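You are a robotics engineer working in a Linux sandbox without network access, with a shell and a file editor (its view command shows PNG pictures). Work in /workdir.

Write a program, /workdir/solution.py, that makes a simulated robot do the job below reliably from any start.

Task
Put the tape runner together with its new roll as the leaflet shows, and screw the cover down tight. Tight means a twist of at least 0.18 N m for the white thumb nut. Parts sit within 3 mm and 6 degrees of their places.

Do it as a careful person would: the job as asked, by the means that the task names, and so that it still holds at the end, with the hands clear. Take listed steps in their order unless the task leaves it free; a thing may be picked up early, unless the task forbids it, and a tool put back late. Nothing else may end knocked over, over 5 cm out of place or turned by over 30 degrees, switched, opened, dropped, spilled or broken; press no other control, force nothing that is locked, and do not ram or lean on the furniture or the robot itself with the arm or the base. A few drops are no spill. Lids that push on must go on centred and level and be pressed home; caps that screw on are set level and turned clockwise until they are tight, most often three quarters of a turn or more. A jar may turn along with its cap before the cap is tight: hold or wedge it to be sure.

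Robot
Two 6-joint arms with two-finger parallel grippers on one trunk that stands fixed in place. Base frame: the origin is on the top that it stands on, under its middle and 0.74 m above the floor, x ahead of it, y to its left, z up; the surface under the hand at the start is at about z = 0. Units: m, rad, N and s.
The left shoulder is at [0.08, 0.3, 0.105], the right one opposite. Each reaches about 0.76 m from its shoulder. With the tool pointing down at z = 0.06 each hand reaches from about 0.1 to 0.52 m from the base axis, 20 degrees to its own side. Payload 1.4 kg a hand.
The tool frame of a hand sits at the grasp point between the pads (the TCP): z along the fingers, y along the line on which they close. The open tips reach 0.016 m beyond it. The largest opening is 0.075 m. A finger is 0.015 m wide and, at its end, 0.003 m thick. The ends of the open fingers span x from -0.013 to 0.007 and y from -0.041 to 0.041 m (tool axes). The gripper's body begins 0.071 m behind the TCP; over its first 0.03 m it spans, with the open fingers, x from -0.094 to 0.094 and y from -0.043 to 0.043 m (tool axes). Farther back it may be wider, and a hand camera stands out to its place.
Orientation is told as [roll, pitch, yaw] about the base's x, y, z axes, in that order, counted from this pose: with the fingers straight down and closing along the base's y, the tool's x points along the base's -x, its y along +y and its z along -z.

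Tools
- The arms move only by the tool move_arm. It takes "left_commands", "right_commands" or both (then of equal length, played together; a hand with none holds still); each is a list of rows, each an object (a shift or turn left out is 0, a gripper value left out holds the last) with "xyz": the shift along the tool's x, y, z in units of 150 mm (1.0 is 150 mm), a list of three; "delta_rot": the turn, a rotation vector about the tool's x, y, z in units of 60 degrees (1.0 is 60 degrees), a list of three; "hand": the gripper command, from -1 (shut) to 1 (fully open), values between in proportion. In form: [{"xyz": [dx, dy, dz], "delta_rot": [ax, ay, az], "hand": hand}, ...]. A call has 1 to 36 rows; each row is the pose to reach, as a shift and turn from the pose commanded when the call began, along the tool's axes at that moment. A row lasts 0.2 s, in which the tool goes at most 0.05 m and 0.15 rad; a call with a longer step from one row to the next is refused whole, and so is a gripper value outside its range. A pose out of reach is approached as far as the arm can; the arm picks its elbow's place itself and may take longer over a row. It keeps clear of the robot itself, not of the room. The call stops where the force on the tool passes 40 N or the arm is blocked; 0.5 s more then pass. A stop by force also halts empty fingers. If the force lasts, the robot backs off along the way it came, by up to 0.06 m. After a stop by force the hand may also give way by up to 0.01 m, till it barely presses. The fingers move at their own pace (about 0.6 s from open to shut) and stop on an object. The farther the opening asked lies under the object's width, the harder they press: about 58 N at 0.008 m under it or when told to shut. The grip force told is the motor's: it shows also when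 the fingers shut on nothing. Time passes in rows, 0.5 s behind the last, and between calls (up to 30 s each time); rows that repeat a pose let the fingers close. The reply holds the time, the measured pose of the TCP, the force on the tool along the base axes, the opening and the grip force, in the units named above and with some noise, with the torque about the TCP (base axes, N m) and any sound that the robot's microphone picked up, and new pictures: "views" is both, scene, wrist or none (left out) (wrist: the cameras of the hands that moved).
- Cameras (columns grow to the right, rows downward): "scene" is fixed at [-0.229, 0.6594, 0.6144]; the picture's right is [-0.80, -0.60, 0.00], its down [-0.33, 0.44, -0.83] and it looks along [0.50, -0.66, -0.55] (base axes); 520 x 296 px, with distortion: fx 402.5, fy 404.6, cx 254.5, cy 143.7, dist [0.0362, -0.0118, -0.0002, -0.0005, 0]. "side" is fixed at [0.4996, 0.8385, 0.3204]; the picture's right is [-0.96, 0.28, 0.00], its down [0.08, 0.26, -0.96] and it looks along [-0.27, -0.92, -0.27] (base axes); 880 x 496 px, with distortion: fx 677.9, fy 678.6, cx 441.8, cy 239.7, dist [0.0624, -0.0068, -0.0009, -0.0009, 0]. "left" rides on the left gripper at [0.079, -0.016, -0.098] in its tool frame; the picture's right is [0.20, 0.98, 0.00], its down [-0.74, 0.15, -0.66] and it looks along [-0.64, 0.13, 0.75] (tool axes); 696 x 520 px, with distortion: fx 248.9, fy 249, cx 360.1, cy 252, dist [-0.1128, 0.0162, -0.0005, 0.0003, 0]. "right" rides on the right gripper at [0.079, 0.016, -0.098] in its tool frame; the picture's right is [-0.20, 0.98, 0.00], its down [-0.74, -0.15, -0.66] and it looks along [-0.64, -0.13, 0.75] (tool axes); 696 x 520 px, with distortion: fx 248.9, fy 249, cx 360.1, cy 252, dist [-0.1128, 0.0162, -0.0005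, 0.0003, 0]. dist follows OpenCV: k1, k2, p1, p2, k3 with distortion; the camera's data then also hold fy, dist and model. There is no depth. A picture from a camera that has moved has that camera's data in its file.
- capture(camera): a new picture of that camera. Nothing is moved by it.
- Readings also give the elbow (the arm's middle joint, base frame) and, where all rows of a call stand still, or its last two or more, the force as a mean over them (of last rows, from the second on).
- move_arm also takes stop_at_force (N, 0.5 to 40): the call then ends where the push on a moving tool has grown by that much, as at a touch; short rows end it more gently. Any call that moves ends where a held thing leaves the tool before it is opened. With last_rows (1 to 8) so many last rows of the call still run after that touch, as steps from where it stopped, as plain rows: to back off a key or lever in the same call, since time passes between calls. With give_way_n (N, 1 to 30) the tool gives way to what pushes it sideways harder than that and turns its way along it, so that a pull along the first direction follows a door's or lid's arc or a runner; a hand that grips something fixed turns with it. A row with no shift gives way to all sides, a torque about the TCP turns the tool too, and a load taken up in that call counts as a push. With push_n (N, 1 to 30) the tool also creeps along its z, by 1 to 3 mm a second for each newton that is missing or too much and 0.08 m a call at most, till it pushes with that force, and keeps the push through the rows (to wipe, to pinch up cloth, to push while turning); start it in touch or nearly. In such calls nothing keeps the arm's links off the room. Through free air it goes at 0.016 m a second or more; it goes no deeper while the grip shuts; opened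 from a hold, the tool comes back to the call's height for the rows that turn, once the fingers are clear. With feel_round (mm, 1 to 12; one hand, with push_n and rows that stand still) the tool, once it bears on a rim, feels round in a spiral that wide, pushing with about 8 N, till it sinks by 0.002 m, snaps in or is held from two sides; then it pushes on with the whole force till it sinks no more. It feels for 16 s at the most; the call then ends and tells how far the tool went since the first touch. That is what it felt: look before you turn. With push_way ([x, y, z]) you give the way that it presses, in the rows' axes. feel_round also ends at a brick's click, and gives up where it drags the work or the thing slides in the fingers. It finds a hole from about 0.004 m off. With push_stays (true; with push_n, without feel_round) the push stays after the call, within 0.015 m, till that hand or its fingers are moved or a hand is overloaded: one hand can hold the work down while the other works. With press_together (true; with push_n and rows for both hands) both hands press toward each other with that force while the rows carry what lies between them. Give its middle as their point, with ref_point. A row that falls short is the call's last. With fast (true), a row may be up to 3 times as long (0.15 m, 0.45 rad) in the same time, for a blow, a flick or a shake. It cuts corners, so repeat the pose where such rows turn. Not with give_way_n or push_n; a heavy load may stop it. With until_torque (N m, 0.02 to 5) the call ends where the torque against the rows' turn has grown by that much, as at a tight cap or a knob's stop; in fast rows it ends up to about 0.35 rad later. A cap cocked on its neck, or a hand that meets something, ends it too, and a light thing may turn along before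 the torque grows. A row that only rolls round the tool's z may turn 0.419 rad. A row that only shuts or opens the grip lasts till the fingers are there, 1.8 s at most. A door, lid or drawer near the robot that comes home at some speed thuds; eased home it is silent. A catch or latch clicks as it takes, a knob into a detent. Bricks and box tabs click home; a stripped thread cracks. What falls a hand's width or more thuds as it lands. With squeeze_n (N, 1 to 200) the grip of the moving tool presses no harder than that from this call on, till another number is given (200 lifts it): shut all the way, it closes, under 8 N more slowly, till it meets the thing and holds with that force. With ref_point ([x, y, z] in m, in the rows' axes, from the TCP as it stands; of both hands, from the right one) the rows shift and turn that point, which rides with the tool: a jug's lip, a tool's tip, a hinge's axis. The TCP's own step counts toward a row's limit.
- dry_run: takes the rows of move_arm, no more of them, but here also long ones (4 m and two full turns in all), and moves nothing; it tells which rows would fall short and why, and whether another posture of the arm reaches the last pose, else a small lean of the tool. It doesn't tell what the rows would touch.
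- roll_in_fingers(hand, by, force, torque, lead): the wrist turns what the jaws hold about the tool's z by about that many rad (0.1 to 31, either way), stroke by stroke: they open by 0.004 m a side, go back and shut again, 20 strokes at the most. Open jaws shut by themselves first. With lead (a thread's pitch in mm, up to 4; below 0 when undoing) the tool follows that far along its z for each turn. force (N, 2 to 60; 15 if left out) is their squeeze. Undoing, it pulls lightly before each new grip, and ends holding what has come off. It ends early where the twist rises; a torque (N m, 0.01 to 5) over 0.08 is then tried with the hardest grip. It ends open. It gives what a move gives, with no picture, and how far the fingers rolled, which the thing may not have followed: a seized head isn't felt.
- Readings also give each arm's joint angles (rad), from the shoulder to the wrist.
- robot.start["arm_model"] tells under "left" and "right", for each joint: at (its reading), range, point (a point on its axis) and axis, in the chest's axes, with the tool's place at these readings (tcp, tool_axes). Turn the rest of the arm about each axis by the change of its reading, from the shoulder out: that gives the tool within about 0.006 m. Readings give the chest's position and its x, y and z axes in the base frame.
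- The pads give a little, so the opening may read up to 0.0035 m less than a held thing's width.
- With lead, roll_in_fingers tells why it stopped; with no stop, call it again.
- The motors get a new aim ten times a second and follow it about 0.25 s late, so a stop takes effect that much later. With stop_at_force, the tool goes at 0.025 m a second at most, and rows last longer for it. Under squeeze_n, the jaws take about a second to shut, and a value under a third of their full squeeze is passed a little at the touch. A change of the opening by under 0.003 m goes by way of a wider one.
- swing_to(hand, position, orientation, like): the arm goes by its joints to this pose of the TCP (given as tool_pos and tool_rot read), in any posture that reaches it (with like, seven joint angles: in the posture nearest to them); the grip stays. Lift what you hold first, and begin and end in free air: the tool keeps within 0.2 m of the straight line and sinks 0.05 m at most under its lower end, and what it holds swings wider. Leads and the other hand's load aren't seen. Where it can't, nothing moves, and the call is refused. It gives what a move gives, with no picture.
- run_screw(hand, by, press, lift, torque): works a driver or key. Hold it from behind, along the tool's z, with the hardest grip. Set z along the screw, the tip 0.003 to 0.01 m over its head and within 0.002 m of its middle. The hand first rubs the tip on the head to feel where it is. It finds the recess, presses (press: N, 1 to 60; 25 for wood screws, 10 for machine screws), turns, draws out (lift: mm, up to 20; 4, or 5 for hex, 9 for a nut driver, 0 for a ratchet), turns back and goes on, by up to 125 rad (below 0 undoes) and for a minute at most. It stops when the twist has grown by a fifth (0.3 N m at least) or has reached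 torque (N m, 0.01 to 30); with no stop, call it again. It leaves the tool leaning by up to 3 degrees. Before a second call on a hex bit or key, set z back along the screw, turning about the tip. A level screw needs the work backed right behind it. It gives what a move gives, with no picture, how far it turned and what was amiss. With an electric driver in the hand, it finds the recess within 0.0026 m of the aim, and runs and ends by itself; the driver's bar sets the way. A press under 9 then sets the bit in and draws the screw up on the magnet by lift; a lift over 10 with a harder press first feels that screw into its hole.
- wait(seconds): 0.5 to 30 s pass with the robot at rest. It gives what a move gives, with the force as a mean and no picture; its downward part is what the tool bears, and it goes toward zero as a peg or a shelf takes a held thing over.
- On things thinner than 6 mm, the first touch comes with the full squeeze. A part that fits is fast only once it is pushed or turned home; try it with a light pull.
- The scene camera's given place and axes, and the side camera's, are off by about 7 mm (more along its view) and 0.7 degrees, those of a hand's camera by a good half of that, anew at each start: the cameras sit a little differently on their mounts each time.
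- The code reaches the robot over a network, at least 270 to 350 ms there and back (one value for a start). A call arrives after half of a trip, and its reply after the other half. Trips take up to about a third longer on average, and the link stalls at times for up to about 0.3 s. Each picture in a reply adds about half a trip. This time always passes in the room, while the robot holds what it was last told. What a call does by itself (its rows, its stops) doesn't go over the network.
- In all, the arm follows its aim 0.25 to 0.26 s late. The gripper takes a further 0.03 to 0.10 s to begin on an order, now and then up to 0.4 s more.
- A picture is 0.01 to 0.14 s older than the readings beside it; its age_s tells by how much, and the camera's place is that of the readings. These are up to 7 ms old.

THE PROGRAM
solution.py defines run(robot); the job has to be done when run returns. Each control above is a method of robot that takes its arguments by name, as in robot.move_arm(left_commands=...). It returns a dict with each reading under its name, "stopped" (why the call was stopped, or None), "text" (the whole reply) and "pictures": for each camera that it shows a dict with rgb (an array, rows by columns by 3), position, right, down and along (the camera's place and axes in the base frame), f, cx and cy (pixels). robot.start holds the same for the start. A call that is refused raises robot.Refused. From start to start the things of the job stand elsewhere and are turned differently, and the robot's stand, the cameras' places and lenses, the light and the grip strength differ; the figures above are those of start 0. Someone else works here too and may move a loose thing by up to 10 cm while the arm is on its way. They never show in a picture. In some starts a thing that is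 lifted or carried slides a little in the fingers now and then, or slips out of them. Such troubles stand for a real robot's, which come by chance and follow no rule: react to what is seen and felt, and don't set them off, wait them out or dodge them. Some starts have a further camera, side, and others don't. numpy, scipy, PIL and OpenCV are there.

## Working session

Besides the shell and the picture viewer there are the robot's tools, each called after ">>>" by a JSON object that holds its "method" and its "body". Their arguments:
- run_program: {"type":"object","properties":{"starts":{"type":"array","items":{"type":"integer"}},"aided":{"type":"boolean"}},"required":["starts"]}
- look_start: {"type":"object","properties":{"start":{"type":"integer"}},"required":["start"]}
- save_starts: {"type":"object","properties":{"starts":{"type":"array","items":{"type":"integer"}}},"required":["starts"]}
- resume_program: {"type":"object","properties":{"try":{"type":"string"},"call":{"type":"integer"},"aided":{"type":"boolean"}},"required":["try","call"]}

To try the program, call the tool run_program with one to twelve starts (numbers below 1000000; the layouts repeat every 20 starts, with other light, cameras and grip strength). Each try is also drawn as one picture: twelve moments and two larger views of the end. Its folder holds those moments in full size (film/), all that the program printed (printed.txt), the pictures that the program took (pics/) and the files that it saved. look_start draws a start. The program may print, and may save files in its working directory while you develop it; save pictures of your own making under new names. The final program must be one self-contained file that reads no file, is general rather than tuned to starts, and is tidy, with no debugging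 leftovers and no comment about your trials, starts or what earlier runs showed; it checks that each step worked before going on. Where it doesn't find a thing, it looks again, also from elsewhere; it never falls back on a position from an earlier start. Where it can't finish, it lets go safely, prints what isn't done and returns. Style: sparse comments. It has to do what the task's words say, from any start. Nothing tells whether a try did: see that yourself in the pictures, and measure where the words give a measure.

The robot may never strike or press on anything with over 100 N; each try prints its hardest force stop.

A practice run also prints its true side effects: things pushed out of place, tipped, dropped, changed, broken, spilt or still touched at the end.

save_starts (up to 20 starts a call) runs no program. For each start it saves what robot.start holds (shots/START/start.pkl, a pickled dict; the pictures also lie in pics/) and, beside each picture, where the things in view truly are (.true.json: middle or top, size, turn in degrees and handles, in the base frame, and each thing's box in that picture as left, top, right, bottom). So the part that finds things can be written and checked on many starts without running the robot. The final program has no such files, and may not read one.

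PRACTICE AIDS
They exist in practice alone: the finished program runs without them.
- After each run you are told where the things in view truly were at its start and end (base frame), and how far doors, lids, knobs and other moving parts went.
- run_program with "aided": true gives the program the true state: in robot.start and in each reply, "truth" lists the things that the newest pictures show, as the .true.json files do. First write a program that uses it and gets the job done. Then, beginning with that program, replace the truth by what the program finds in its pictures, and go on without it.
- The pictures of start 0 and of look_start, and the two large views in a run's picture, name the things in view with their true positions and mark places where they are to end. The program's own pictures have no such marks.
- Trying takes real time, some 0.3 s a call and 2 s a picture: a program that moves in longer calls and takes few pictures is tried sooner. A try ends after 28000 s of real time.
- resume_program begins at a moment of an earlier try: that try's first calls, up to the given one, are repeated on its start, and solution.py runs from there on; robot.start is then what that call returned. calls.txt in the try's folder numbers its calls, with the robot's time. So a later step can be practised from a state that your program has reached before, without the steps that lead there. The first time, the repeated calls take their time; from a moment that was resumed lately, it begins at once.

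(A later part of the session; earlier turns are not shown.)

```bash
cd /workdir; cat src/a_geom.py src/b_shapes.py
```

```text
"""Assembles the tape runner as its leaflet shows and screws the cover down.

Outlines of the parts, the board and the fingers are fitted to the hand cameras'
pictures. A Kalman filter joins the fits with the arms' readings, so that it learns
where the hands truly are, and every move is aimed and checked by it.
"""
from itertools import product
from operator import itemgetter

import cv2
import numpy as np
from scipy.linalg import block_diag
from scipy.spatial import ConvexHull
from scipy.spatial.transform import Rotation

MM = 0.001
DEG = np.pi / 180
UP = np.array([0.0, 0.0, 1.0])
TOOL_DOWN = np.diag([-1.0, 1.0, -1.0])
norm = np.linalg.norm
first = itemgetter(0)


# ---------------------------------------------------------------- geometry

def rot(vector):
    return cv2.Rodrigues(np.asarray(vector, float))[0]


def rotvec(R):
    return Rotation.from_matrix(R).as_rotvec()


def orthogonal(axes):
    return Rotation.from_matrix(np.transpose(axes)).as_matrix()


def cross(a, b):
    return np.array([a[1] * b[2] - a[2] * b[1], a[2] * b[0] - a[0] * b[2], a[0] * b[1] - a[1] * b[0]])


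def frame(R=np.eye(3), p=(0, 0, 0)):
    T = np.eye(4)
    T[:3, :3], T[:3, 3] = R, p
    return T


def shift(x=0.0, y=0.0, z=0.0):
    return frame(p=(x, y, z))


def inv(T):
    return frame(T[:3, :3].T, -T[:3, :3].T @ T[:3, 3])


def apply(T, X):
    return np.asarray(X) @ T[:3, :3].T + T[:3, 3]


def twist(x):
    return frame(rot(x[3:6]), x[:3])


def untwist(T):
    return np.r_[T[:3, 3], rotvec(T[:3, :3])]


def carry(T):
    """Turns a small twist of a frame into the twist of what rides on it at T."""
    J = np.zeros((6, 6))
    J[:3, :3] = J[3:, 3:] = T[:3, :3].T
    J[:3, 3:] = T[:3, :3].T @ np.cross(np.eye(3), T[:3, 3]).T
    return J


def spread(distance, angle):
    return np.r_[np.broadcast_to(distance, 3), np.broadcast_to(angle, 3)]


def doubt(distance, angle, T=np.eye(4)):
    """The covariance of a pose T, where the frame it is given in is that unsure."""
    return carry(T) @ np.diag(spread(distance, angle) ** 2) @ carry(T).T


def unit(v):
    return np.asarray(v, float) / (norm(v) + 1e-12)


def wrap(angle):
    return (angle + np.pi) % (2 * np.pi) - np.pi


def heading(v):
    return np.arctan2(v[1], v[0])


def angle_about(axis, a, b):
    return np.arctan2(cross(a, b) @ axis, a @ b - (a @ axis) * (b @ axis))


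def between(a, b):
    """The shortest rotation that takes direction a to direction b."""
    axis = cross(a, b)
    angle = np.arctan2(norm(axis), np.dot(a, b))
    if norm(axis) < 1e-9:
        axis = cross(a, np.eye(3)[np.argmin(np.abs(a))])
    return rot(unit(axis) * angle)


def tilt(T):
    return np.arccos(np.clip(T[2, 2], -1, 1))


def tool_axes(yaw, pitch=0.0):
    """Fingers down; a negative pitch swings them forward, away from the camera."""
    return rot(UP * yaw) @ rot([0, pitch, 0]) @ TOOL_DOWN


def ramp(x, low, high):
    return np.clip((x - low) / (high - low), 0, 1)


class Solid:
    """A convex body, given by its corners in mm."""

    def __init__(self, corners):
        self.corners = np.asarray(corners, float)[ConvexHull(corners).vertices] * MM
        hull = ConvexHull(self.corners)
        self.planes, self.faces = np.unique(hull.equations.round(7), axis=0), hull.simplices
        self.middle = self.corners.mean(0)
        self.radius = norm(self.corners - self.middle, axis=1).max()

    def surface(self, spacing):
        """Points all over the body, about so many mm apart."""
        points = [self.corners]
        for face in self.corners[self.faces]:
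            n = int(norm(face - np.roll(face, 1, 0), axis=1).max() / (spacing * MM)) + 1
            points.append(np.array([(i, j, n - i - j) for i in range(n + 1) for j in range(n + 1 - i)]) @ face / n)
        points = np.vstack(points)
        return points[np.unique(np.round(points / (spacing * MM)), axis=0, return_index=True)[1]]

    def depth(self, X):
        """How far points lie outside the body (negative: inside)."""
        return (X @ self.planes[:, :3].T + self.planes[:, 3]).max(-1)

    def pierced(self, eye, X, grow):
        """Whether the rays from eye to X meet the body before X, and at all."""
        start = self.planes[:, :3] @ eye + self.planes[:, 3] - grow
        rate = (X - eye) @ self.planes[:, :3].T + 1e-15
        t = -start / rate
        enter = np.where(rate < 0, t, -np.inf).max(1)
        leave = np.where(rate > 0, t, np.inf).min(1)
        met = (enter < leave) & (leave > 0)
        return met & (enter < 1), met


def prism(outline, *levels):
    return np.vstack([np.c_[outline, np.full(len(outline), z)] for z in levels])


def box(xs, ys, zs):
    return np.array([(x, y, z) for x in xs for y in ys for z in zs], float)


def ring(radius, centre=(0, 0), sides=40):
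    a = np.arange(sides) * 2 * np.pi / sides
    return centre + radius * np.c_[np.cos(a), np.sin(a)]


def cylinder(radius, *levels):
    return prism(ring(radius), *levels)


class Kinematics:
    """A waist, three parallel joints, and two wrist joints whose axes meet."""

    def __init__(self, model, chest):
        self.joints = [i for i, axis in enumerate(model["axis"]) if norm(axis) > 0.5]
        self.home = np.array(model["at"])[self.joints]
        self.low, self.high = np.array(model["range"])[self.joints].T
        self.points = apply(chest, np.array(model["point"])[self.joints])
        self.axes = np.array([chest[:3, :3] @ unit(model["axis"][i]) for i in self.joints])
        self.tool = chest @ frame(orthogonal(model["tool_axes"]), model["tcp"])
        self.waist = self.points[0]
        self.wrist = self.points[4] + self.axes[4] * (self.axes[4] @ (self.points[5] - self.points[4]))

    def forward(self, q):
        """The tool's pose, its Jacobian in the tool's frame and the joints' places."""
        R, t = np.eye(3), np.zeros(3)
        axes, points = np.empty((6, 3)), np.empty((6, 3))
        for i in range(6):
            axes[i], points[i] = R @ self.axes[i], R @ self.points[i] + t
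            R = R @ rot(self.axes[i] * (q[i] - self.home[i]))
            t = points[i] - R @ self.points[i]
        T = frame(R, t) @ self.tool
        return T, np.hstack([np.cross(axes, T[:3, 3] - points) @ T[:3, :3], axes @ T[:3, :3]]).T, points

    def inverse(self, goal):
        """Joint angles for a pose, and their least distance (rad) from a limit."""
        axes, points, hinge = self.axes, self.points, self.axes[1]
        G = goal @ inv(self.tool)
        wrist, turns = apply(G, self.wrist) - self.waist, np.zeros(6)
        turns[0] = angle_about(axes[0], self.wrist - self.waist, wrist)
        back = rot(-axes[0] * turns[0])
        R, wrist = back @ G[:3, :3], back @ wrist + self.waist
        lean = np.arcsin(np.clip([R @ axes[5] @ hinge, axes[5] @ hinge], -1, 1))
        turns[4] = (lean[0] - lean[1]) * np.sign(cross(axes[4], axes[5]) @ hinge)
        swing = rot(axes[4] * turns[4])
        pitch = angle_about(hinge, swing @ axes[5], R @ axes[5])
        turns[5] = angle_about(axes[5], axes[4], (rot(hinge * pitch) @ swing).T @ R @ axes[4])
        reach = wrist - rot(hinge * pitch) @ (self.wrist - points[3]) - points[1]
        upper, fore = points[2] - points[1], points[3] - points[2]
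        cosine = (reach @ reach - upper @ upper - fore @ fore) / (2 * norm(upper) * norm(fore))
        turns[2] = np.arccos(np.clip(cosine, -1, 1)) - angle_about(hinge, upper, fore)
        turns[1] = angle_about(hinge, upper + rot(hinge * turns[2]) @ fore, reach)
        turns[3] = pitch - turns[1] - turns[2]
        middle = (self.low + self.high) / 2
        q = middle + wrap(self.home + turns - middle)
        return q, min((q - self.low).min(), (self.high - q).min(), 0.99 - cosine)


# ---------------------------------------------------------------- colours
# A tint tells how much a colour is a thing's own, from 0 to 1. An edge rule
# tells how well the colours inside and outside an edge fit that edge.

def ratios(colour):
    log = np.log(colour + 8)
    return log[..., 0] - log[..., 1], log[..., 2] - log[..., 1]


def purple(colour):
    red, blue = ratios(colour)
    return ramp(blue, 0.08, 0.28) * ramp(red, -0.04, 0.06) * ramp(red - blue, 0.35, 0.15)


def blue(colour):
    red, blue = ratios(colour)
    return ramp(blue - red, 0.15, 0.45) * ramp(red, 0.0, -0.08) * ramp(blue, 0.0, 0.12)


def yellow(colour):
    red, blue = ratios(colour)
    return ramp(blue, -0.35, -1.0) * ramp(red, 0.65, 0.45) * ramp(red, -0.2, -0.05)


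def red(colour):
    red, blue = ratios(colour)
    return ramp(red, 0.35, 0.7) * ramp(red + blue, 0.0, 0.3)


def green(colour):
    red, blue = ratios(colour)
    return ramp(red, -0.08, -0.3) * ramp(blue, 0.0, -0.12)


def wood(colour):
    red, blue = ratios(colour)
    return ramp(red - blue, 0.12, 0.3) * ramp(blue, -0.75, -0.55) * ramp(blue, 0.0, -0.08)


def brown(colour):
    red, blue = ratios(colour)
    return ramp(red - blue, 0.35, 0.6) * ramp(red, 0.12, 0.25) * ramp(blue, -0.12, -0.25)


def pale(colour):
    red, blue = ratios(colour)
    return ramp(np.abs(red - blue), 0.3, 0.15) * ramp(np.abs(blue), 0.25, 0.12)


def black(colour):
    return ramp(colour.max(-1), 110, 70) * pale(colour + 30)


def brightness(colour):
    return np.log(colour.mean(-1) + 8)


def pierced_white(image):
    """Dark spots with a pale ring all round them."""
    circle = cv2.circle(np.zeros((7, 7), np.uint8), (3, 3), 3, 1)
    light = brightness(image).astype(np.float32)
    paleness = cv2.blur(pale(image).astype(np.float32), (7, 7))
    return paleness * ramp(cv2.erode(light, circle) - light, 0.0, 0.35)


def leaving(tint):
    return lambda inner, outer: ramp(tint(inner) - tint(outer), 0.2, 0.6)


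def entering(tint):
    return lambda inner, outer: ramp(tint(outer) - tint(inner), 0.2, 0.6)


def darker(inner, outer):
    return ramp(brightness(outer) - brightness(inner), 0.06, 0.25)


def browner(inner, outer):
    return darker(inner, outer) * ramp(ratios(outer)[1] - ratios(inner)[1], 0.02, 0.1)


def dark_edge(inner, outer):
    return ramp(brightness(outer) - brightness(inner), 0.2, 0.5) * ramp(inner.max(-1), 150, 110)


def finger_edge(inner, outer):
    return 1.0 * (inner.max(-1) < 110) * (outer.max(-1) > 1.6 * inner.max(-1))


def white_edge(inner, outer):
    return pale(inner) * ramp(norm(inner - outer, axis=-1), 8, 20) * ramp(inner.max(-1), 50, 70)


def steel_edge(inner, outer):
    return 1.0 * (purple(inner) <= purple(outer) + 0.1)


def any_edge(inner, outer):
    return ramp(norm(inner - outer, axis=-1), 8, 20)


# ---------------------------------------------------------------- shapes (mm)

class Edge:
    """The outline of a convex set of corners.

    outer is its rule against the background and inner its rule against the thing
    itself. Edges of telling 1 or 2 have to be found, those of 0 only help.
    A flat one with facing 1 or -1 shows only from above or below. A chamfered
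    one shifts with the light by its slop.
    """

    def __init__(self, corners, outer=None, inner=None, telling=1, facing=0, above=-1000, slop=0):
        self.corners = np.asarray(corners, float) * MM
        self.outer, self.inner, self.telling = outer, inner, telling
        self.facing, self.above, self.slop = facing, above * MM, slop * MM

    def sample(self, view, T):
        return silhouette(view, T, self.corners)


class Rim(Edge):
    """The edges of a flat polygon that may reach past the camera."""

    def sample(self, view, T):
        ends = np.roll(self.corners, -1, 0)
        points = [np.linspace(a, b, int(norm(b - a) / 0.004), False)
                  for a, b in zip(self.corners, ends)]
        tangents = [np.tile(unit(p[0] - p[1]), (len(p), 1)) for p in points]
        return np.vstack(points), np.vstack(tangents)


class Shape:
    """A thing's build, z up from its foot. It is sought by its mark, a part of it with that tint."""

    def __init__(self, solids, edges, mark, tint, grip=(0, 0, 0), width=0, noise=0.3, reversible=False):
        self.solids = [Solid(corners) for corners in solids]
        self.edges, self.noise, self.reversible = edges, noise, reversible
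        self.mark, self.tint, self.groups = mark * MM, tint, max(edge.telling for edge in edges)
        self.grip, self.width = np.array(grip) * MM, width * MM
        self.corners = np.vstack([solid.corners for solid in self.solids])
        self.middle = (self.corners.min(0) + self.corners.max(0)) / 2
        self.radius = norm((self.corners - self.middle)[:, :2], axis=1).max()
        self.height = self.corners[:, 2].max()
        self.round = norm(self.middle[:2]) < MM and self.radius < 0.1
        self.cloud = np.vstack([solid.surface(max(4, self.radius / MM / 12)) for solid in self.solids])


def wheel(radius, hub, tint, disc=4, height=25, bore=3.6):
    plate, boss, rule = cylinder(radius, 0, disc), cylinder(hub, disc, height), leaving(tint)
    return Shape([plate, boss],
                 [Edge(cylinder(radius, disc), rule, rule, facing=1),
                  Edge(boss, rule),
                  Edge(cylinder(radius, 0), dark_edge, telling=0),
                  Edge(boss, inner=any_edge, telling=0, above=disc + 3),
                  Edge(cylinder(hub, height), inner=any_edge, telling=0, facing=1),
                  Edge(cylinder(bore, height), inner=darker, telling=2, facing=1, slop=0.6),
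                  Edge(cylinder(bore, 0), inner=darker, telling=2, facing=-1, slop=0.6)],
                 cylinder(radius, disc + 3), tint, (0, 0, 17), 2 * hub)


def tube(radius, bore, height, tint, rule, grip):
    body = cylinder(radius, 0, height)
    edges = [Edge(body, rule)]
    for level, facing in ((height, 1), (0, -1)):
        edges += [Edge(cylinder(radius, level), inner=any_edge, telling=0, facing=facing),
                  Edge(cylinder(bore, level), inner=darker, telling=0, facing=facing, slop=0.6)]
    return Shape([body], edges, cylinder(radius + 2, height / 2), tint,
                 (0, 0, grip), 2 * radius, reversible=True)


def tape_roll(radius=27, core=14.4, height=15):
    body = cylinder(radius, 0, height)
    edges = [Edge(body, white_edge)]
    for level, facing in ((height, 1), (0, -1)):
        edges += [Edge(cylinder(core, level), inner=browner, telling=2, facing=facing),
                  Edge(cylinder(radius, level), inner=any_edge, telling=0, facing=facing)]
    return Shape([body], edges, cylinder(core, height), brown, (0, 0, 10), 2 * radius, reversible=True)


def thumb_nut(radius=13.8, collar=7.7, step=4, bore=3.4, height=14):
    head, foot = cylinder(radius, step, height), cylinder(collar, 0, step)
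    return Shape([head, foot],
                 [Edge(head, white_edge, slop=0.1),
                  Edge(cylinder(bore, height), inner=darker, telling=2, facing=1),
                  Edge(cylinder(bore, 0), inner=darker, telling=2, facing=-1),
                  Edge(cylinder(radius, height), inner=any_edge, telling=0, facing=1),
                  Edge(foot, white_edge, any_edge, telling=0)],
                 cylinder(bore, height), pierced_white, (0, 0, 10.5), 2 * radius)


def teardrop(radius, *nose):
    a = np.radians(np.linspace(77, 283, 15))
    half = np.array(nose, float)
    return np.vstack([radius * np.c_[np.cos(a), np.sin(a)], half * [1, -1], half[::-1]])


PINS = {"post": (0, 0, 48.5), "drive": (50.5, 0, 26.4),
        "guide": (90.1, -5.05, 26.4), "nose": (125.1, 0, 26.4)}
PLATE = 3.9
OUTLINE = teardrop(43.9, (119.4, 17.4), (128, 11), (130.8, 0))


def runner_case():
    plate, rim = prism(OUTLINE, 0, PLATE), prism(teardrop(40.7, (118, 14.4)), PLATE, 9)
    pins = [np.vstack([prism(ring(3, (x, y), 16), PLATE, top - 1.25), prism(ring(1.75, (x, y), 16), top)])
            for x, y, top in PINS.values()]
    return Shape([plate, rim] + pins,
                 [Edge(plate, leaving(purple)), Edge(rim, leaving(purple))]
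                 + [Edge(pin, steel_edge, steel_edge, telling=2, above=12) for pin in pins],
                 prism(OUTLINE, 0, 6), purple, (50.5, 0, 19), 6)


def runner_cover(top=31, front=119.4, side=17.4, bar0=40, bar1=90, bar=7, bar_top=45, hole=3.7, soft=3.0):
    walls = prism(teardrop(43.9, (front, side)), 0, top)
    lid = prism(OUTLINE, top - 3, top)
    ball = [soft * unit(v) for v in box(*[(-1, 0, 1)] * 3)]
    core = box((bar0 + soft, bar1 - soft), (soft - bar, bar - soft), (top + soft, bar_top - soft))
    handle = (core[:, None] + ball).reshape(-1, 3)
    return Shape([walls, lid, handle],
                 [Edge(walls, leaving(purple)), Edge(lid, leaving(purple)),
                  Edge(handle, white_edge, entering(purple), telling=2, slop=0.2),
                  Edge(cylinder(hole, top), inner=darker, telling=0, facing=1)],
                 prism(OUTLINE, 0, top), purple, ((bar0 + bar1) / 2, 0, top + 9), 2 * bar)


def project_board():
    outline = [(145, 300), (-145, 300), (-145, -300), (145, -300)]
    return Shape([prism(outline, 0, 8)], [Rim(prism(outline, level), leaving(wood)) for level in (0, 8)],
                 prism(outline, 8), wood, noise=0.6)
```

```bash
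cd /workdir; cat src/c_view.py src/d_filter.py src/e_hand.py
```

```text
# ---------------------------------------------------------------- pictures

class View:
    """A hand camera's picture, white-balanced on the gripper's grey body."""

    def __init__(self, picture):
        rgb = picture["rgb"]
        self.focal = np.array([picture["f"], picture.get("fy", picture["f"])])
        self.centre = np.array([picture["cx"], picture["cy"]])
        self.distortion = np.array(picture.get("dist", np.zeros(5)), float)
        self.size = np.array(rgb.shape[1::-1])
        self.told = frame(orthogonal([picture[k] for k in ("right", "down", "along")]), picture["position"])
        column = int(self.centre[0])
        grey = rgb[-45:-5, column - 25:column + 25].mean((0, 1)) + 1
        self.image = (rgb * (grey.mean() / grey)).astype(np.float32)

    def pixels(self, X):
        xy = X[..., :2] / np.maximum(X[..., 2:], 0.005)
        x, y = xy[..., 0], xy[..., 1]
        r2 = x * x + y * y
        k1, k2, p1, p2 = self.distortion[:4]
        skew = np.stack([2 * p1 * x * y + p2 * (r2 + 2 * x * x),
                         2 * p2 * x * y + p1 * (r2 + 2 * y * y)], -1)
        return (xy * (1 + k1 * r2 + k2 * r2 * r2)[..., None] + skew) * self.focal + self.centre

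    def rays(self, uv):
        X = np.concatenate([(uv - self.centre) / self.focal, np.ones(uv.shape[:-1] + (1,))], -1)
        for _ in range(15):
            X[..., :2] += (uv - self.pixels(X)) / self.focal
        return X

    def shows(self, X, margin=4):
        uv = self.pixels(X)
        return (X[..., 2] > 0.02) & ((uv > margin) & (uv < self.size - 1 - margin)).all(-1)

    def colours(self, uv):
        uv = uv.astype(np.float32)
        return cv2.remap(self.image, uv[..., 0], uv[..., 1], cv2.INTER_LINEAR,
                         borderMode=cv2.BORDER_REPLICATE)

    def find_edges(self, uv, normal, reach, rule):
        """Offset along each normal to the best edge that fits the rule, and its weight."""
        t = np.arange(-round(2 * reach) - 4, round(2 * reach) + 5) / 2
        line = uv[:, None] + t[:, None] * normal[:, None]
        along = (normal[:, ::-1] * [1, -1])[:, None]
        colour = sum(self.colours(line + k * along) for k in (-1, 0, 1)) / 3
        slope = norm(colour[:, 2:] - colour[:, :-2], axis=2)
        before, here, after, t = slope[:, 2:-4], slope[:, 3:-3], slope[:, 4:-2], t[4:-4]
        peak = (here >= before) & (here > after) & (here > 3)
        score = peak * rule(colour[:, :-8], colour[:, 8:]) * here / (here + 40)
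        best = (score * np.exp(-0.5 * (t / reach) ** 2)).argmax(1)
        rows = np.arange(len(best))
        found = score[rows, best] > 0
        a, b, c = before[rows, best], here[rows, best], after[rows, best]
        return t[best] + found * 0.25 * (a - c) / np.minimum(a - 2 * b + c, -1e-6), found * b / (b + 12)

    def best_shift(self, traces, reach):
        """The shift in the picture at which an outline meets most edges."""
        steps = np.arange(-reach, reach + 0.1, 1.0 if reach < 12 else 1.5)
        shifts = np.stack(np.meshgrid(steps, steps), -1).reshape(-1, 2)
        total = np.zeros(len(shifts))
        for trace in traces:
            uv, normal = trace.uv[::2, None] + shifts, trace.normal[::2, None]
            inner, outer = self.colours(uv - 1.6 * normal), self.colours(uv + 1.6 * normal)
            contrast = norm(inner - outer, axis=2)
            total += (trace.rule(inner, outer) * contrast / (contrast + 25)).sum(0)
        return shifts[np.argmax(total * (1 - 0.1 * (norm(shifts, axis=1) / reach) ** 2))]


class Trace:
    """Points on an edge of a model, where the picture should show them."""

    def __init__(self, view, T, points, tangents, rule, telling=1, slop=0.0):
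        self.points, self.rule, self.telling = points, rule, telling
        self.slop = slop * view.focal[0] / norm(apply(T, points[0]))
        self.uv = view.pixels(apply(T, points))
        along = view.pixels(apply(T, points + 1e-5 * tangents)) - self.uv
        self.normal = along[:, ::-1] * [1, -1] / (norm(along, axis=1)[:, None] + 1e-15)


def silhouette(view, T, corners):
    seen = apply(T, corners)
    if (seen[:, 2] < 0.02).any():
        seen = seen[seen[:, 2] >= 0.02]
        corners = apply(inv(T), seen)
    if len(corners) < 3:
        return np.empty((0, 3)), np.empty((0, 3))
    flat = seen[:, :2] / seen[:, 2:] * view.focal
    begin = cv2.convexHull(flat.astype(np.float32), returnPoints=False)[:, 0]
    end = np.roll(begin, -1)
    length = norm(flat[end] - flat[begin], axis=1) + 1e-9
    run = np.r_[0, np.cumsum(length)]
    count = int(np.clip(run[-1] / 2, 16, 300))
    s = (np.arange(count) + 0.5) * run[-1] / count
    k = np.searchsorted(run, s) - 1
    edge = corners[end[k]] - corners[begin[k]]
    return (corners[begin[k]] + edge * ((s - run[k]) / length[k])[:, None],
            edge / (norm(edge, axis=1)[:, None] + 1e-12))


def hidden(X, blockers):
    """Which points (camera frame) lie behind any of the (pose, solid, margin) blockers."""
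    hid = np.zeros(len(X), bool)
    way = X / norm(X, axis=1)[:, None]
    X = X - 3 * MM * way
    for T, solid, margin in blockers:
        near = ~hid & (norm(np.cross(way, apply(T, solid.middle)), axis=1) < solid.radius + margin)
        if near.any():
            back = inv(T)
            hid[near] = solid.pierced(back[:3, 3], apply(back, X[near]), margin)[0]
    return hid


def trace_shape(view, T, shape, blockers):
    """The shape's edges in sight, and the share of its telling edges that they make up."""
    eye = inv(T)[:3, 3]
    traces, possible, in_sight = [], 0, 0
    for edge in shape.edges:
        if edge.facing and edge.facing * unit(eye - edge.corners.mean(0))[2] < 0.2:
            continue
        points, tangents = edge.sample(view, T)
        if not len(points):
            continue
        shown, backed = points[:, 2] >= edge.above, np.zeros(len(points), bool)
        for solid in shape.solids:
            before, met = solid.pierced(eye, points, -0.15 * MM)
            shown &= ~before
            backed |= met
        X = apply(T, points)
        clear = view.shows(X)
        clear[clear] = ~hidden(X[clear], blockers)
        for rule, where in ((edge.outer, ~backed), (edge.inner, backed)):
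            if rule is None:
                continue
            use = shown & where & clear
            if edge.telling == 1:
                possible += (shown & where).sum()
                in_sight += use.sum()
            if use.any():
                traces.append(Trace(view, T, points[use], tangents[use], rule, edge.telling, edge.slop))
    return traces, in_sight / max(possible, 1)


class Fit:
    """Fits a pose in the camera's frame to a picture's edges, held by a prior.

    The seventh unknown is how far all edges seem grown by blur, in pixels.
    """

    def __init__(self, view, T, covariance, tracer, noise=0.3):
        self.view, self.T, self.start, self.noise = view, T, T, noise
        self.quality = self.score = self.count = self.groups = self.surprise = self.grown = 0.0
        self.prior = np.linalg.inv(covariance)
        traces, self.share = tracer(T)
        traces = [t for t in traces if t.telling]
        if sum(len(t.uv) for t in traces) < 12:
            return
        uv, J = self.slopes(*(np.vstack([getattr(t, k) for t in traces]) for k in ("points", "normal")))
        reach = min(3 * np.sqrt(np.percentile((J @ covariance * J).sum(1), 90)), 30)
        size = np.ptp(uv, axis=0).max()
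        if reach > size / 6:
            move = view.best_shift(traces, reach)
            self.solve([(t, t.normal @ move, np.ones(len(t.uv))) for t in traces], 1.5)
            reach = size / 6
        while reach > 3.5:
            self.refine(tracer, reach)
            reach *= 0.6
        for reach in (3, 2, 1.5):
            self.refine(tracer, reach)

    def slopes(self, points, normal):
        X = apply(self.T, points)
        uv = self.view.pixels(X)
        slope = ((self.view.pixels(X + np.eye(3)[:, None] * 1e-6) - uv) * normal).sum(2).T * 1e6
        slope = slope @ self.T[:3, :3]
        return uv, np.c_[slope, np.cross(points, slope)]

    def refine(self, tracer, reach):
        traces, self.share = tracer(self.T)
        traces = [t for t in traces if t.telling or reach <= 6]
        self.quality = self.score = self.count = 0
        if any(t.telling for t in traces):
            self.solve([(t, *self.view.find_edges(t.uv, t.normal, reach + t.slop, t.rule)) for t in traces],
                       reach / 4)

    def solve(self, found, scale):
        points = np.vstack([t.points for t, _, _ in found])
        normal = np.vstack([t.normal for t, _, _ in found])
        target = np.vstack([t.uv + offset[:, None] * t.normal for t, offset, _ in found])
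        weight = np.concatenate([w for _, _, w in found])
        telling = np.concatenate([np.full(len(w), t.telling) for t, _, w in found])
        slop = np.concatenate([np.full(len(w), 1 + t.slop / self.noise) for t, _, w in found])
        # Neighbouring points err alike, so a long outline counts as fewer of them.
        sigma = self.noise * max(2.0, np.sqrt(len(points) / 30)) * max(1, scale * 2)
        for _ in range(3):
            uv, J = self.slopes(points, normal)
            J = np.c_[J, np.ones(len(J))] / slop[:, None]
            error = (((uv - target) * normal).sum(1) + self.grown) / slop
            W = weight ** 2 / (1 + (error / scale) ** 2) / sigma ** 2
            info, pull = J.T @ (J * W[:, None]), -J.T @ (W * error)
            info[6, 6] += 0.15 ** -2
            pull[6] -= self.grown * 0.15 ** -2
            total, offset = info.copy(), untwist(inv(self.start) @ self.T)
            total[:6, :6] += self.prior
            step = np.linalg.solve(total, pull - np.r_[self.prior @ offset, 0])
            self.T, self.grown = self.T @ twist(step), self.grown + step[6]
        self.info = info[:6, :6] - np.outer(info[:6, 6], info[6, :6]) / info[6, 6]
        self.pull = pull[:6] - info[:6, 6] * pull[6] / info[6, 6] + self.info @ offset
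        self.surprise = offset @ self.prior @ offset
        self.count, self.groups = (telling > 0).sum(), sum((telling == k).sum() > 7 for k in (1, 2))
        met = (weight > 0) / (1 + (error / (2.7 * self.noise)) ** 4)
        shares = [(met[telling == k].sum() + 2) / ((telling == k).sum() + 2) for k in (1, 2)]
        self.quality = min(shares[0], 1.4 * shares[1])
        self.score = np.mean(np.sqrt(weight) / (1 + (error / (1.5 * self.noise)) ** 2))


# ---------------------------------------------------------------- estimation

class Filter:
    """One Kalman filter over the arms' errors and the things' poses."""

    def __init__(self):
        self.covariance, self.members = np.zeros((0, 0)), []

    def enrol(self, member, sigma):
        member.slots = len(self.covariance) + np.arange(len(sigma))
        self.covariance = block_diag(self.covariance, np.diag(sigma ** 2))
        self.members.append(member)

    def select(self, slots):
        return np.eye(len(self.covariance))[slots]

    def rewrite(self, slots, J, sigma=0.0):
        """Makes the unknowns in these slots J times all unknowns, plus noise."""
        self.covariance[slots] = J @ self.covariance
        self.covariance[:, slots] = self.covariance @ J.T
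        self.covariance[slots, slots] += sigma ** 2

    def project(self, J):
        return J @ self.covariance @ J.T

    def fuse(self, J, info, pull, floor=0.0):
        """Takes in evidence on J times the unknowns, given in information form."""
        gain = self.covariance @ J.T @ np.linalg.inv(np.eye(len(J)) + info @ (self.project(J) + floor))
        self.covariance -= gain @ info @ J @ self.covariance
        self.covariance = (self.covariance + self.covariance.T) / 2
        for member in self.members:
            member.nudge(gain[member.slots] @ pull)

    def assume(self, J, error, sigma, limit=np.inf):
        """Takes in that J times the unknowns equals error, unless that is too unlikely."""
        if error @ np.linalg.solve(self.project(J) + np.diag(sigma ** 2), error) > limit:
            return False
        self.fuse(J, np.diag(sigma ** -2.0), error / sigma ** 2)
        return True


class Thing:
    """A rigid thing that lies in the room, sits on the case or rides in a hand."""

    def __init__(self, name, shape, filter_):
        self.name, self.shape, self.filter = name, shape, filter_
        self.parent, self.local = None, np.eye(4)
        self.known = self.resting = False
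        filter_.enrol(self, np.ones(6))

    @property
    def pose(self):
        return self.local if self.parent is None else self.parent.pose @ self.local

    @property
    def middle(self):
        return apply(self.pose, self.shape.middle)

    def jacobian(self):
        J = self.filter.select(self.slots)
        return J if self.parent is None else J + carry(self.local) @ self.parent.jacobian()

    def nudge(self, step):
        self.local = self.local @ twist(step)

    def loosen(self, covariance):
        self.filter.covariance[np.ix_(self.slots, self.slots)] += covariance
        self.resting &= not covariance[2:5].any()

    def put(self, parent, local, sigma):
        self.parent, self.local, self.known, self.resting = parent, local, True, False
        self.filter.rewrite(self.slots, 0 * self.filter.select(self.slots), sigma)

    def attach(self, parent):
        T, J = self.pose, self.jacobian()
        if parent is not None:
            T = inv(parent.pose) @ T
            J = J - carry(T) @ parent.jacobian()
        self.parent, self.local, self.resting = parent, T, False
        self.filter.rewrite(self.slots, J)

    def solids(self):
        T = self.pose
        return [(T, solid) for solid in self.shape.solids]


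# ---------------------------------------------------------------- hands

OPEN = 0.075
PINCH = np.array([-2.5, 0, 10]) * MM
# What the camera sees of each finger's outline: x, distance from the pad's plane, z.
FINGER_LINES = {
    -1: [(-39.9, 24.88, -61.65), (5.21, 25.22, -61.45), (5.18, 25.27, -53.65), (5.27, 7.65, -11.59),
         (4.95, 2.8, 16.67), (4.66, 0.01, 15.88), (-10.7, -0.29, 9.73)],
    1: [(-52.1, 2.17, -35.91), (-7.44, -0.23, 14.35), (4.24, 0.31, 16.52), (5.41, 2.64, 15.98),
        (5.69, 7.24, -11.54), (5.13, 23.24, -48.34), (3.74, 24.77, -65.98)]}
FINGER = [Solid(np.vstack([box((-7.5,), (0, 2.8), (14.5,)), box((5,), (0, 2.8), (16.5,)),
                           box((-30, 5.5), (0, 7.6), (-11.5,))])),
          Solid(np.vstack([box((-30, 5.5), (0, 7.6), (-11.5,)), box((-65, 6), (0, 26), (-50, -64))]))]
FINGER_CLOUD = np.vstack([FINGER[0].surface(3), FINGER[1].surface(8)])
BODY = [Solid(box((-97, 14), (-47, 47), (-60, -112))), Solid(prism(ring(38, (-43, 0), 12), -112, -260))]
CAMERA = Solid(box((58, 100), (-40, 40), (-76, -118)))
BODY_CLOUD = np.vstack([solid.surface(18) for solid in BODY + [CAMERA]])
PLAY = np.array([0.18, 0.1, 0.1, 0.15, 0.2, 0.2]) * DEG


def jaw_command(opening):
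    return float(np.clip(2 * opening / OPEN - 1, -1, 1))


def hand_cloud(opening):
    finger = FINGER_CLOUD + [0, opening / 2, 0]
    return np.vstack([finger, finger * [1, -1, 1], BODY_CLOUD])


def straight(start, end, step=0.012):
    move = untwist(inv(start) @ end)
    count = int(max(norm(move[:3]) / step, norm(move[3:]) / 0.1)) + 1
    return [start @ twist(move * (i + 1) / count) for i in range(count)]


class Hand:
    """An arm with its gripper. Its pose is the true one, as far as the filter knows it."""

    def __init__(self, robot, side, filter_):
        self.robot, self.side, self.filter = robot, side, filter_
        self.mirror = 1 if side == "left" else -1
        start = robot.start
        chest = frame(orthogonal(start["chest axes"]), start["chest position"])
        self.arm = Kinematics(start["arm_model"][side], chest)
        self.offsets, self.play, self.base = np.zeros(6), np.zeros(6), np.eye(4)
        filter_.enrol(self, np.r_[np.full(6, 1.7 * DEG), PLAY, spread(6 * MM, 0.3 * DEG)])
        self.q, self.load, self.mount, self.lens = self.arm.home, None, None, None
        self.read(start)

    def read(self, reply):
        self.reply, self.stopped = reply, reply.get("stopped")
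        self.opening = reply[self.side + "_grip_width"]
        self.force = np.array(reply[self.side + "_wrist_force"])
        R = Rotation.from_euler("xyz", reply[self.side + "_tool_rot"]).as_matrix() @ TOOL_DOWN
        self.reading = frame(R, reply[self.side + "_tool_pos"])
        q = self.arm.inverse(self.reading)[0]
        travel, self.q = np.abs(q - self.q), q
        self.filter.covariance[self.slots[:6], self.slots[:6]] += travel * (0.1 * DEG) ** 2
        self.shake(np.exp(-(travel / 0.007) ** 2))

    def shake(self, kept):
        """The joints' play keeps only this share of what it was."""
        slots = self.slots[6:12]
        self.filter.rewrite(slots, kept[:, None] * self.filter.select(slots), PLAY * np.sqrt(1 - kept ** 2))
        self.play = self.play * kept
        self.nudge(np.zeros(18))

    def nudge(self, step):
        self.offsets, self.play = self.offsets + step[:6], self.play + step[6:12]
        self.base = self.base @ twist(step[12:])
        self.reached, self.rates, self.places = self.arm.forward(self.q + self.offsets + self.play)
        self.pose = self.base @ self.reached

    def jacobian(self):
        return np.hstack([self.rates, self.rates, carry(self.reached)]) @ self.filter.select(self.slots)

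    def joints(self, T):
        """The readings at which the tool would be at T, and how far they are from a limit."""
        q, slack = self.arm.inverse(inv(self.base) @ T)
        q = q - self.offsets - self.play
        return q, min(slack, (q - self.arm.low).min(), (self.arm.high - q).min())

    def reaches(self, T):
        return self.joints(T)[1] > 0.06

    def arc(self, start, end):
        """The way from pose to pose on which all joints turn evenly."""
        begin, last = (self.joints(T)[0] + self.offsets + self.play for T in (start, end))
        way = [self.base @ self.arm.forward(q)[0] for q in np.linspace(begin, last, 9)]
        steps = [untwist(inv(a) @ b) for a, b in zip(way, way[1:])]
        count = int(8 * max(max(norm(s[:3]) / 0.028, norm(s[3:]) / 0.125) for s in steps)) + 1
        return [self.base @ self.arm.forward(q)[0] for q in np.linspace(begin, last, count + 1)[1:]]

    def follow(self, poses, opening=None, rest=1, **options):
        """Moves through the poses, one a row. Returns whether nothing stopped it."""
        aims = [self.arm.forward(self.joints(T)[0])[0] for T in poses]
        aims += aims[-1:] * rest
        origin = self.reading
        while aims:
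            part, aims = aims[:36], aims[36:]
            steps = [untwist(inv(origin) @ T) for T in part]
            rows = [{"xyz": (s[:3] / 0.15).tolist(), "delta_rot": (s[3:] / (60 * DEG)).tolist()} for s in steps]
            if opening is not None:
                rows[0]["hand"] = jaw_command(opening)
            self.read(self.robot.move_arm(**{self.side + "_commands": rows}, **options))
            if self.stopped:
                return False
            origin = part[-1]
        return True

    def slide(self, goal, step=0.012, **options):
        return self.follow(straight(self.pose, goal, step), **options)

    def settle(self, goal, within=0.7 * MM, tries=3):
        for _ in range(tries):
            error = untwist(inv(self.pose) @ goal)
            if norm(error[:3]) < within and norm(error[3:]) < within / 0.07:
                break
            if not self.slide(goal):
                return False
        return True

    def grip(self, opening, **options):
        rows = [{"hand": jaw_command(opening)}] * 2
        self.read(self.robot.move_arm(**{self.side + "_commands": rows}, **options))

    def raised(self, T, height):
        """The pose T brought up to that height, leaning outward where the arm needs it."""
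        if T[2, 3] >= height:
            return T
        outward = unit((T[:3, 3] - self.arm.waist) * [1, 1, 0])
        for lean in np.arange(0, 50, 4) * DEG:
            up = frame(rot(cross(outward, UP) * lean) @ T[:3, :3], np.r_[T[:2, 3], height])
            if self.reaches(up):
                return up
        return None

    def solids(self, T=None):
        T, half = self.pose if T is None else T, self.opening / 2
        fingers = [T @ shift(y=half), T @ shift(y=-half) @ np.diag([1.0, -1, 1, 1])]
        return [(F, solid) for F in fingers for solid in FINGER] + [(T, solid) for solid in BODY]

    def calibrate(self, view):
        """Finds where the camera sits on the gripper from the fingers' outlines."""
        points, tangents = [], []
        for side, line in FINGER_LINES.items():
            line = (np.array(line) * MM + [0, self.opening / 2, 0]) * [1, side * self.mirror, 1]
            for a, b in zip(line, line[1:]):
                share = np.linspace(0, 1, int(norm(b - a) / (2.5 * MM)) + 4)[1:-1, None]
                points.append(a + share * (b - a))
                tangents.append(np.tile(unit(b - a) * self.mirror, (len(share), 1)))
        points, tangents = np.vstack(points), np.vstack(tangents)
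        T = inv(view.told) @ self.reading
        fit = Fit(view, T, doubt(4 * MM, 0.005, T),
                  lambda T: ([Trace(view, T, points, tangents, finger_edge)], 1))
        self.mount, self.lens = inv(fit.T), view
        return fit.quality
```

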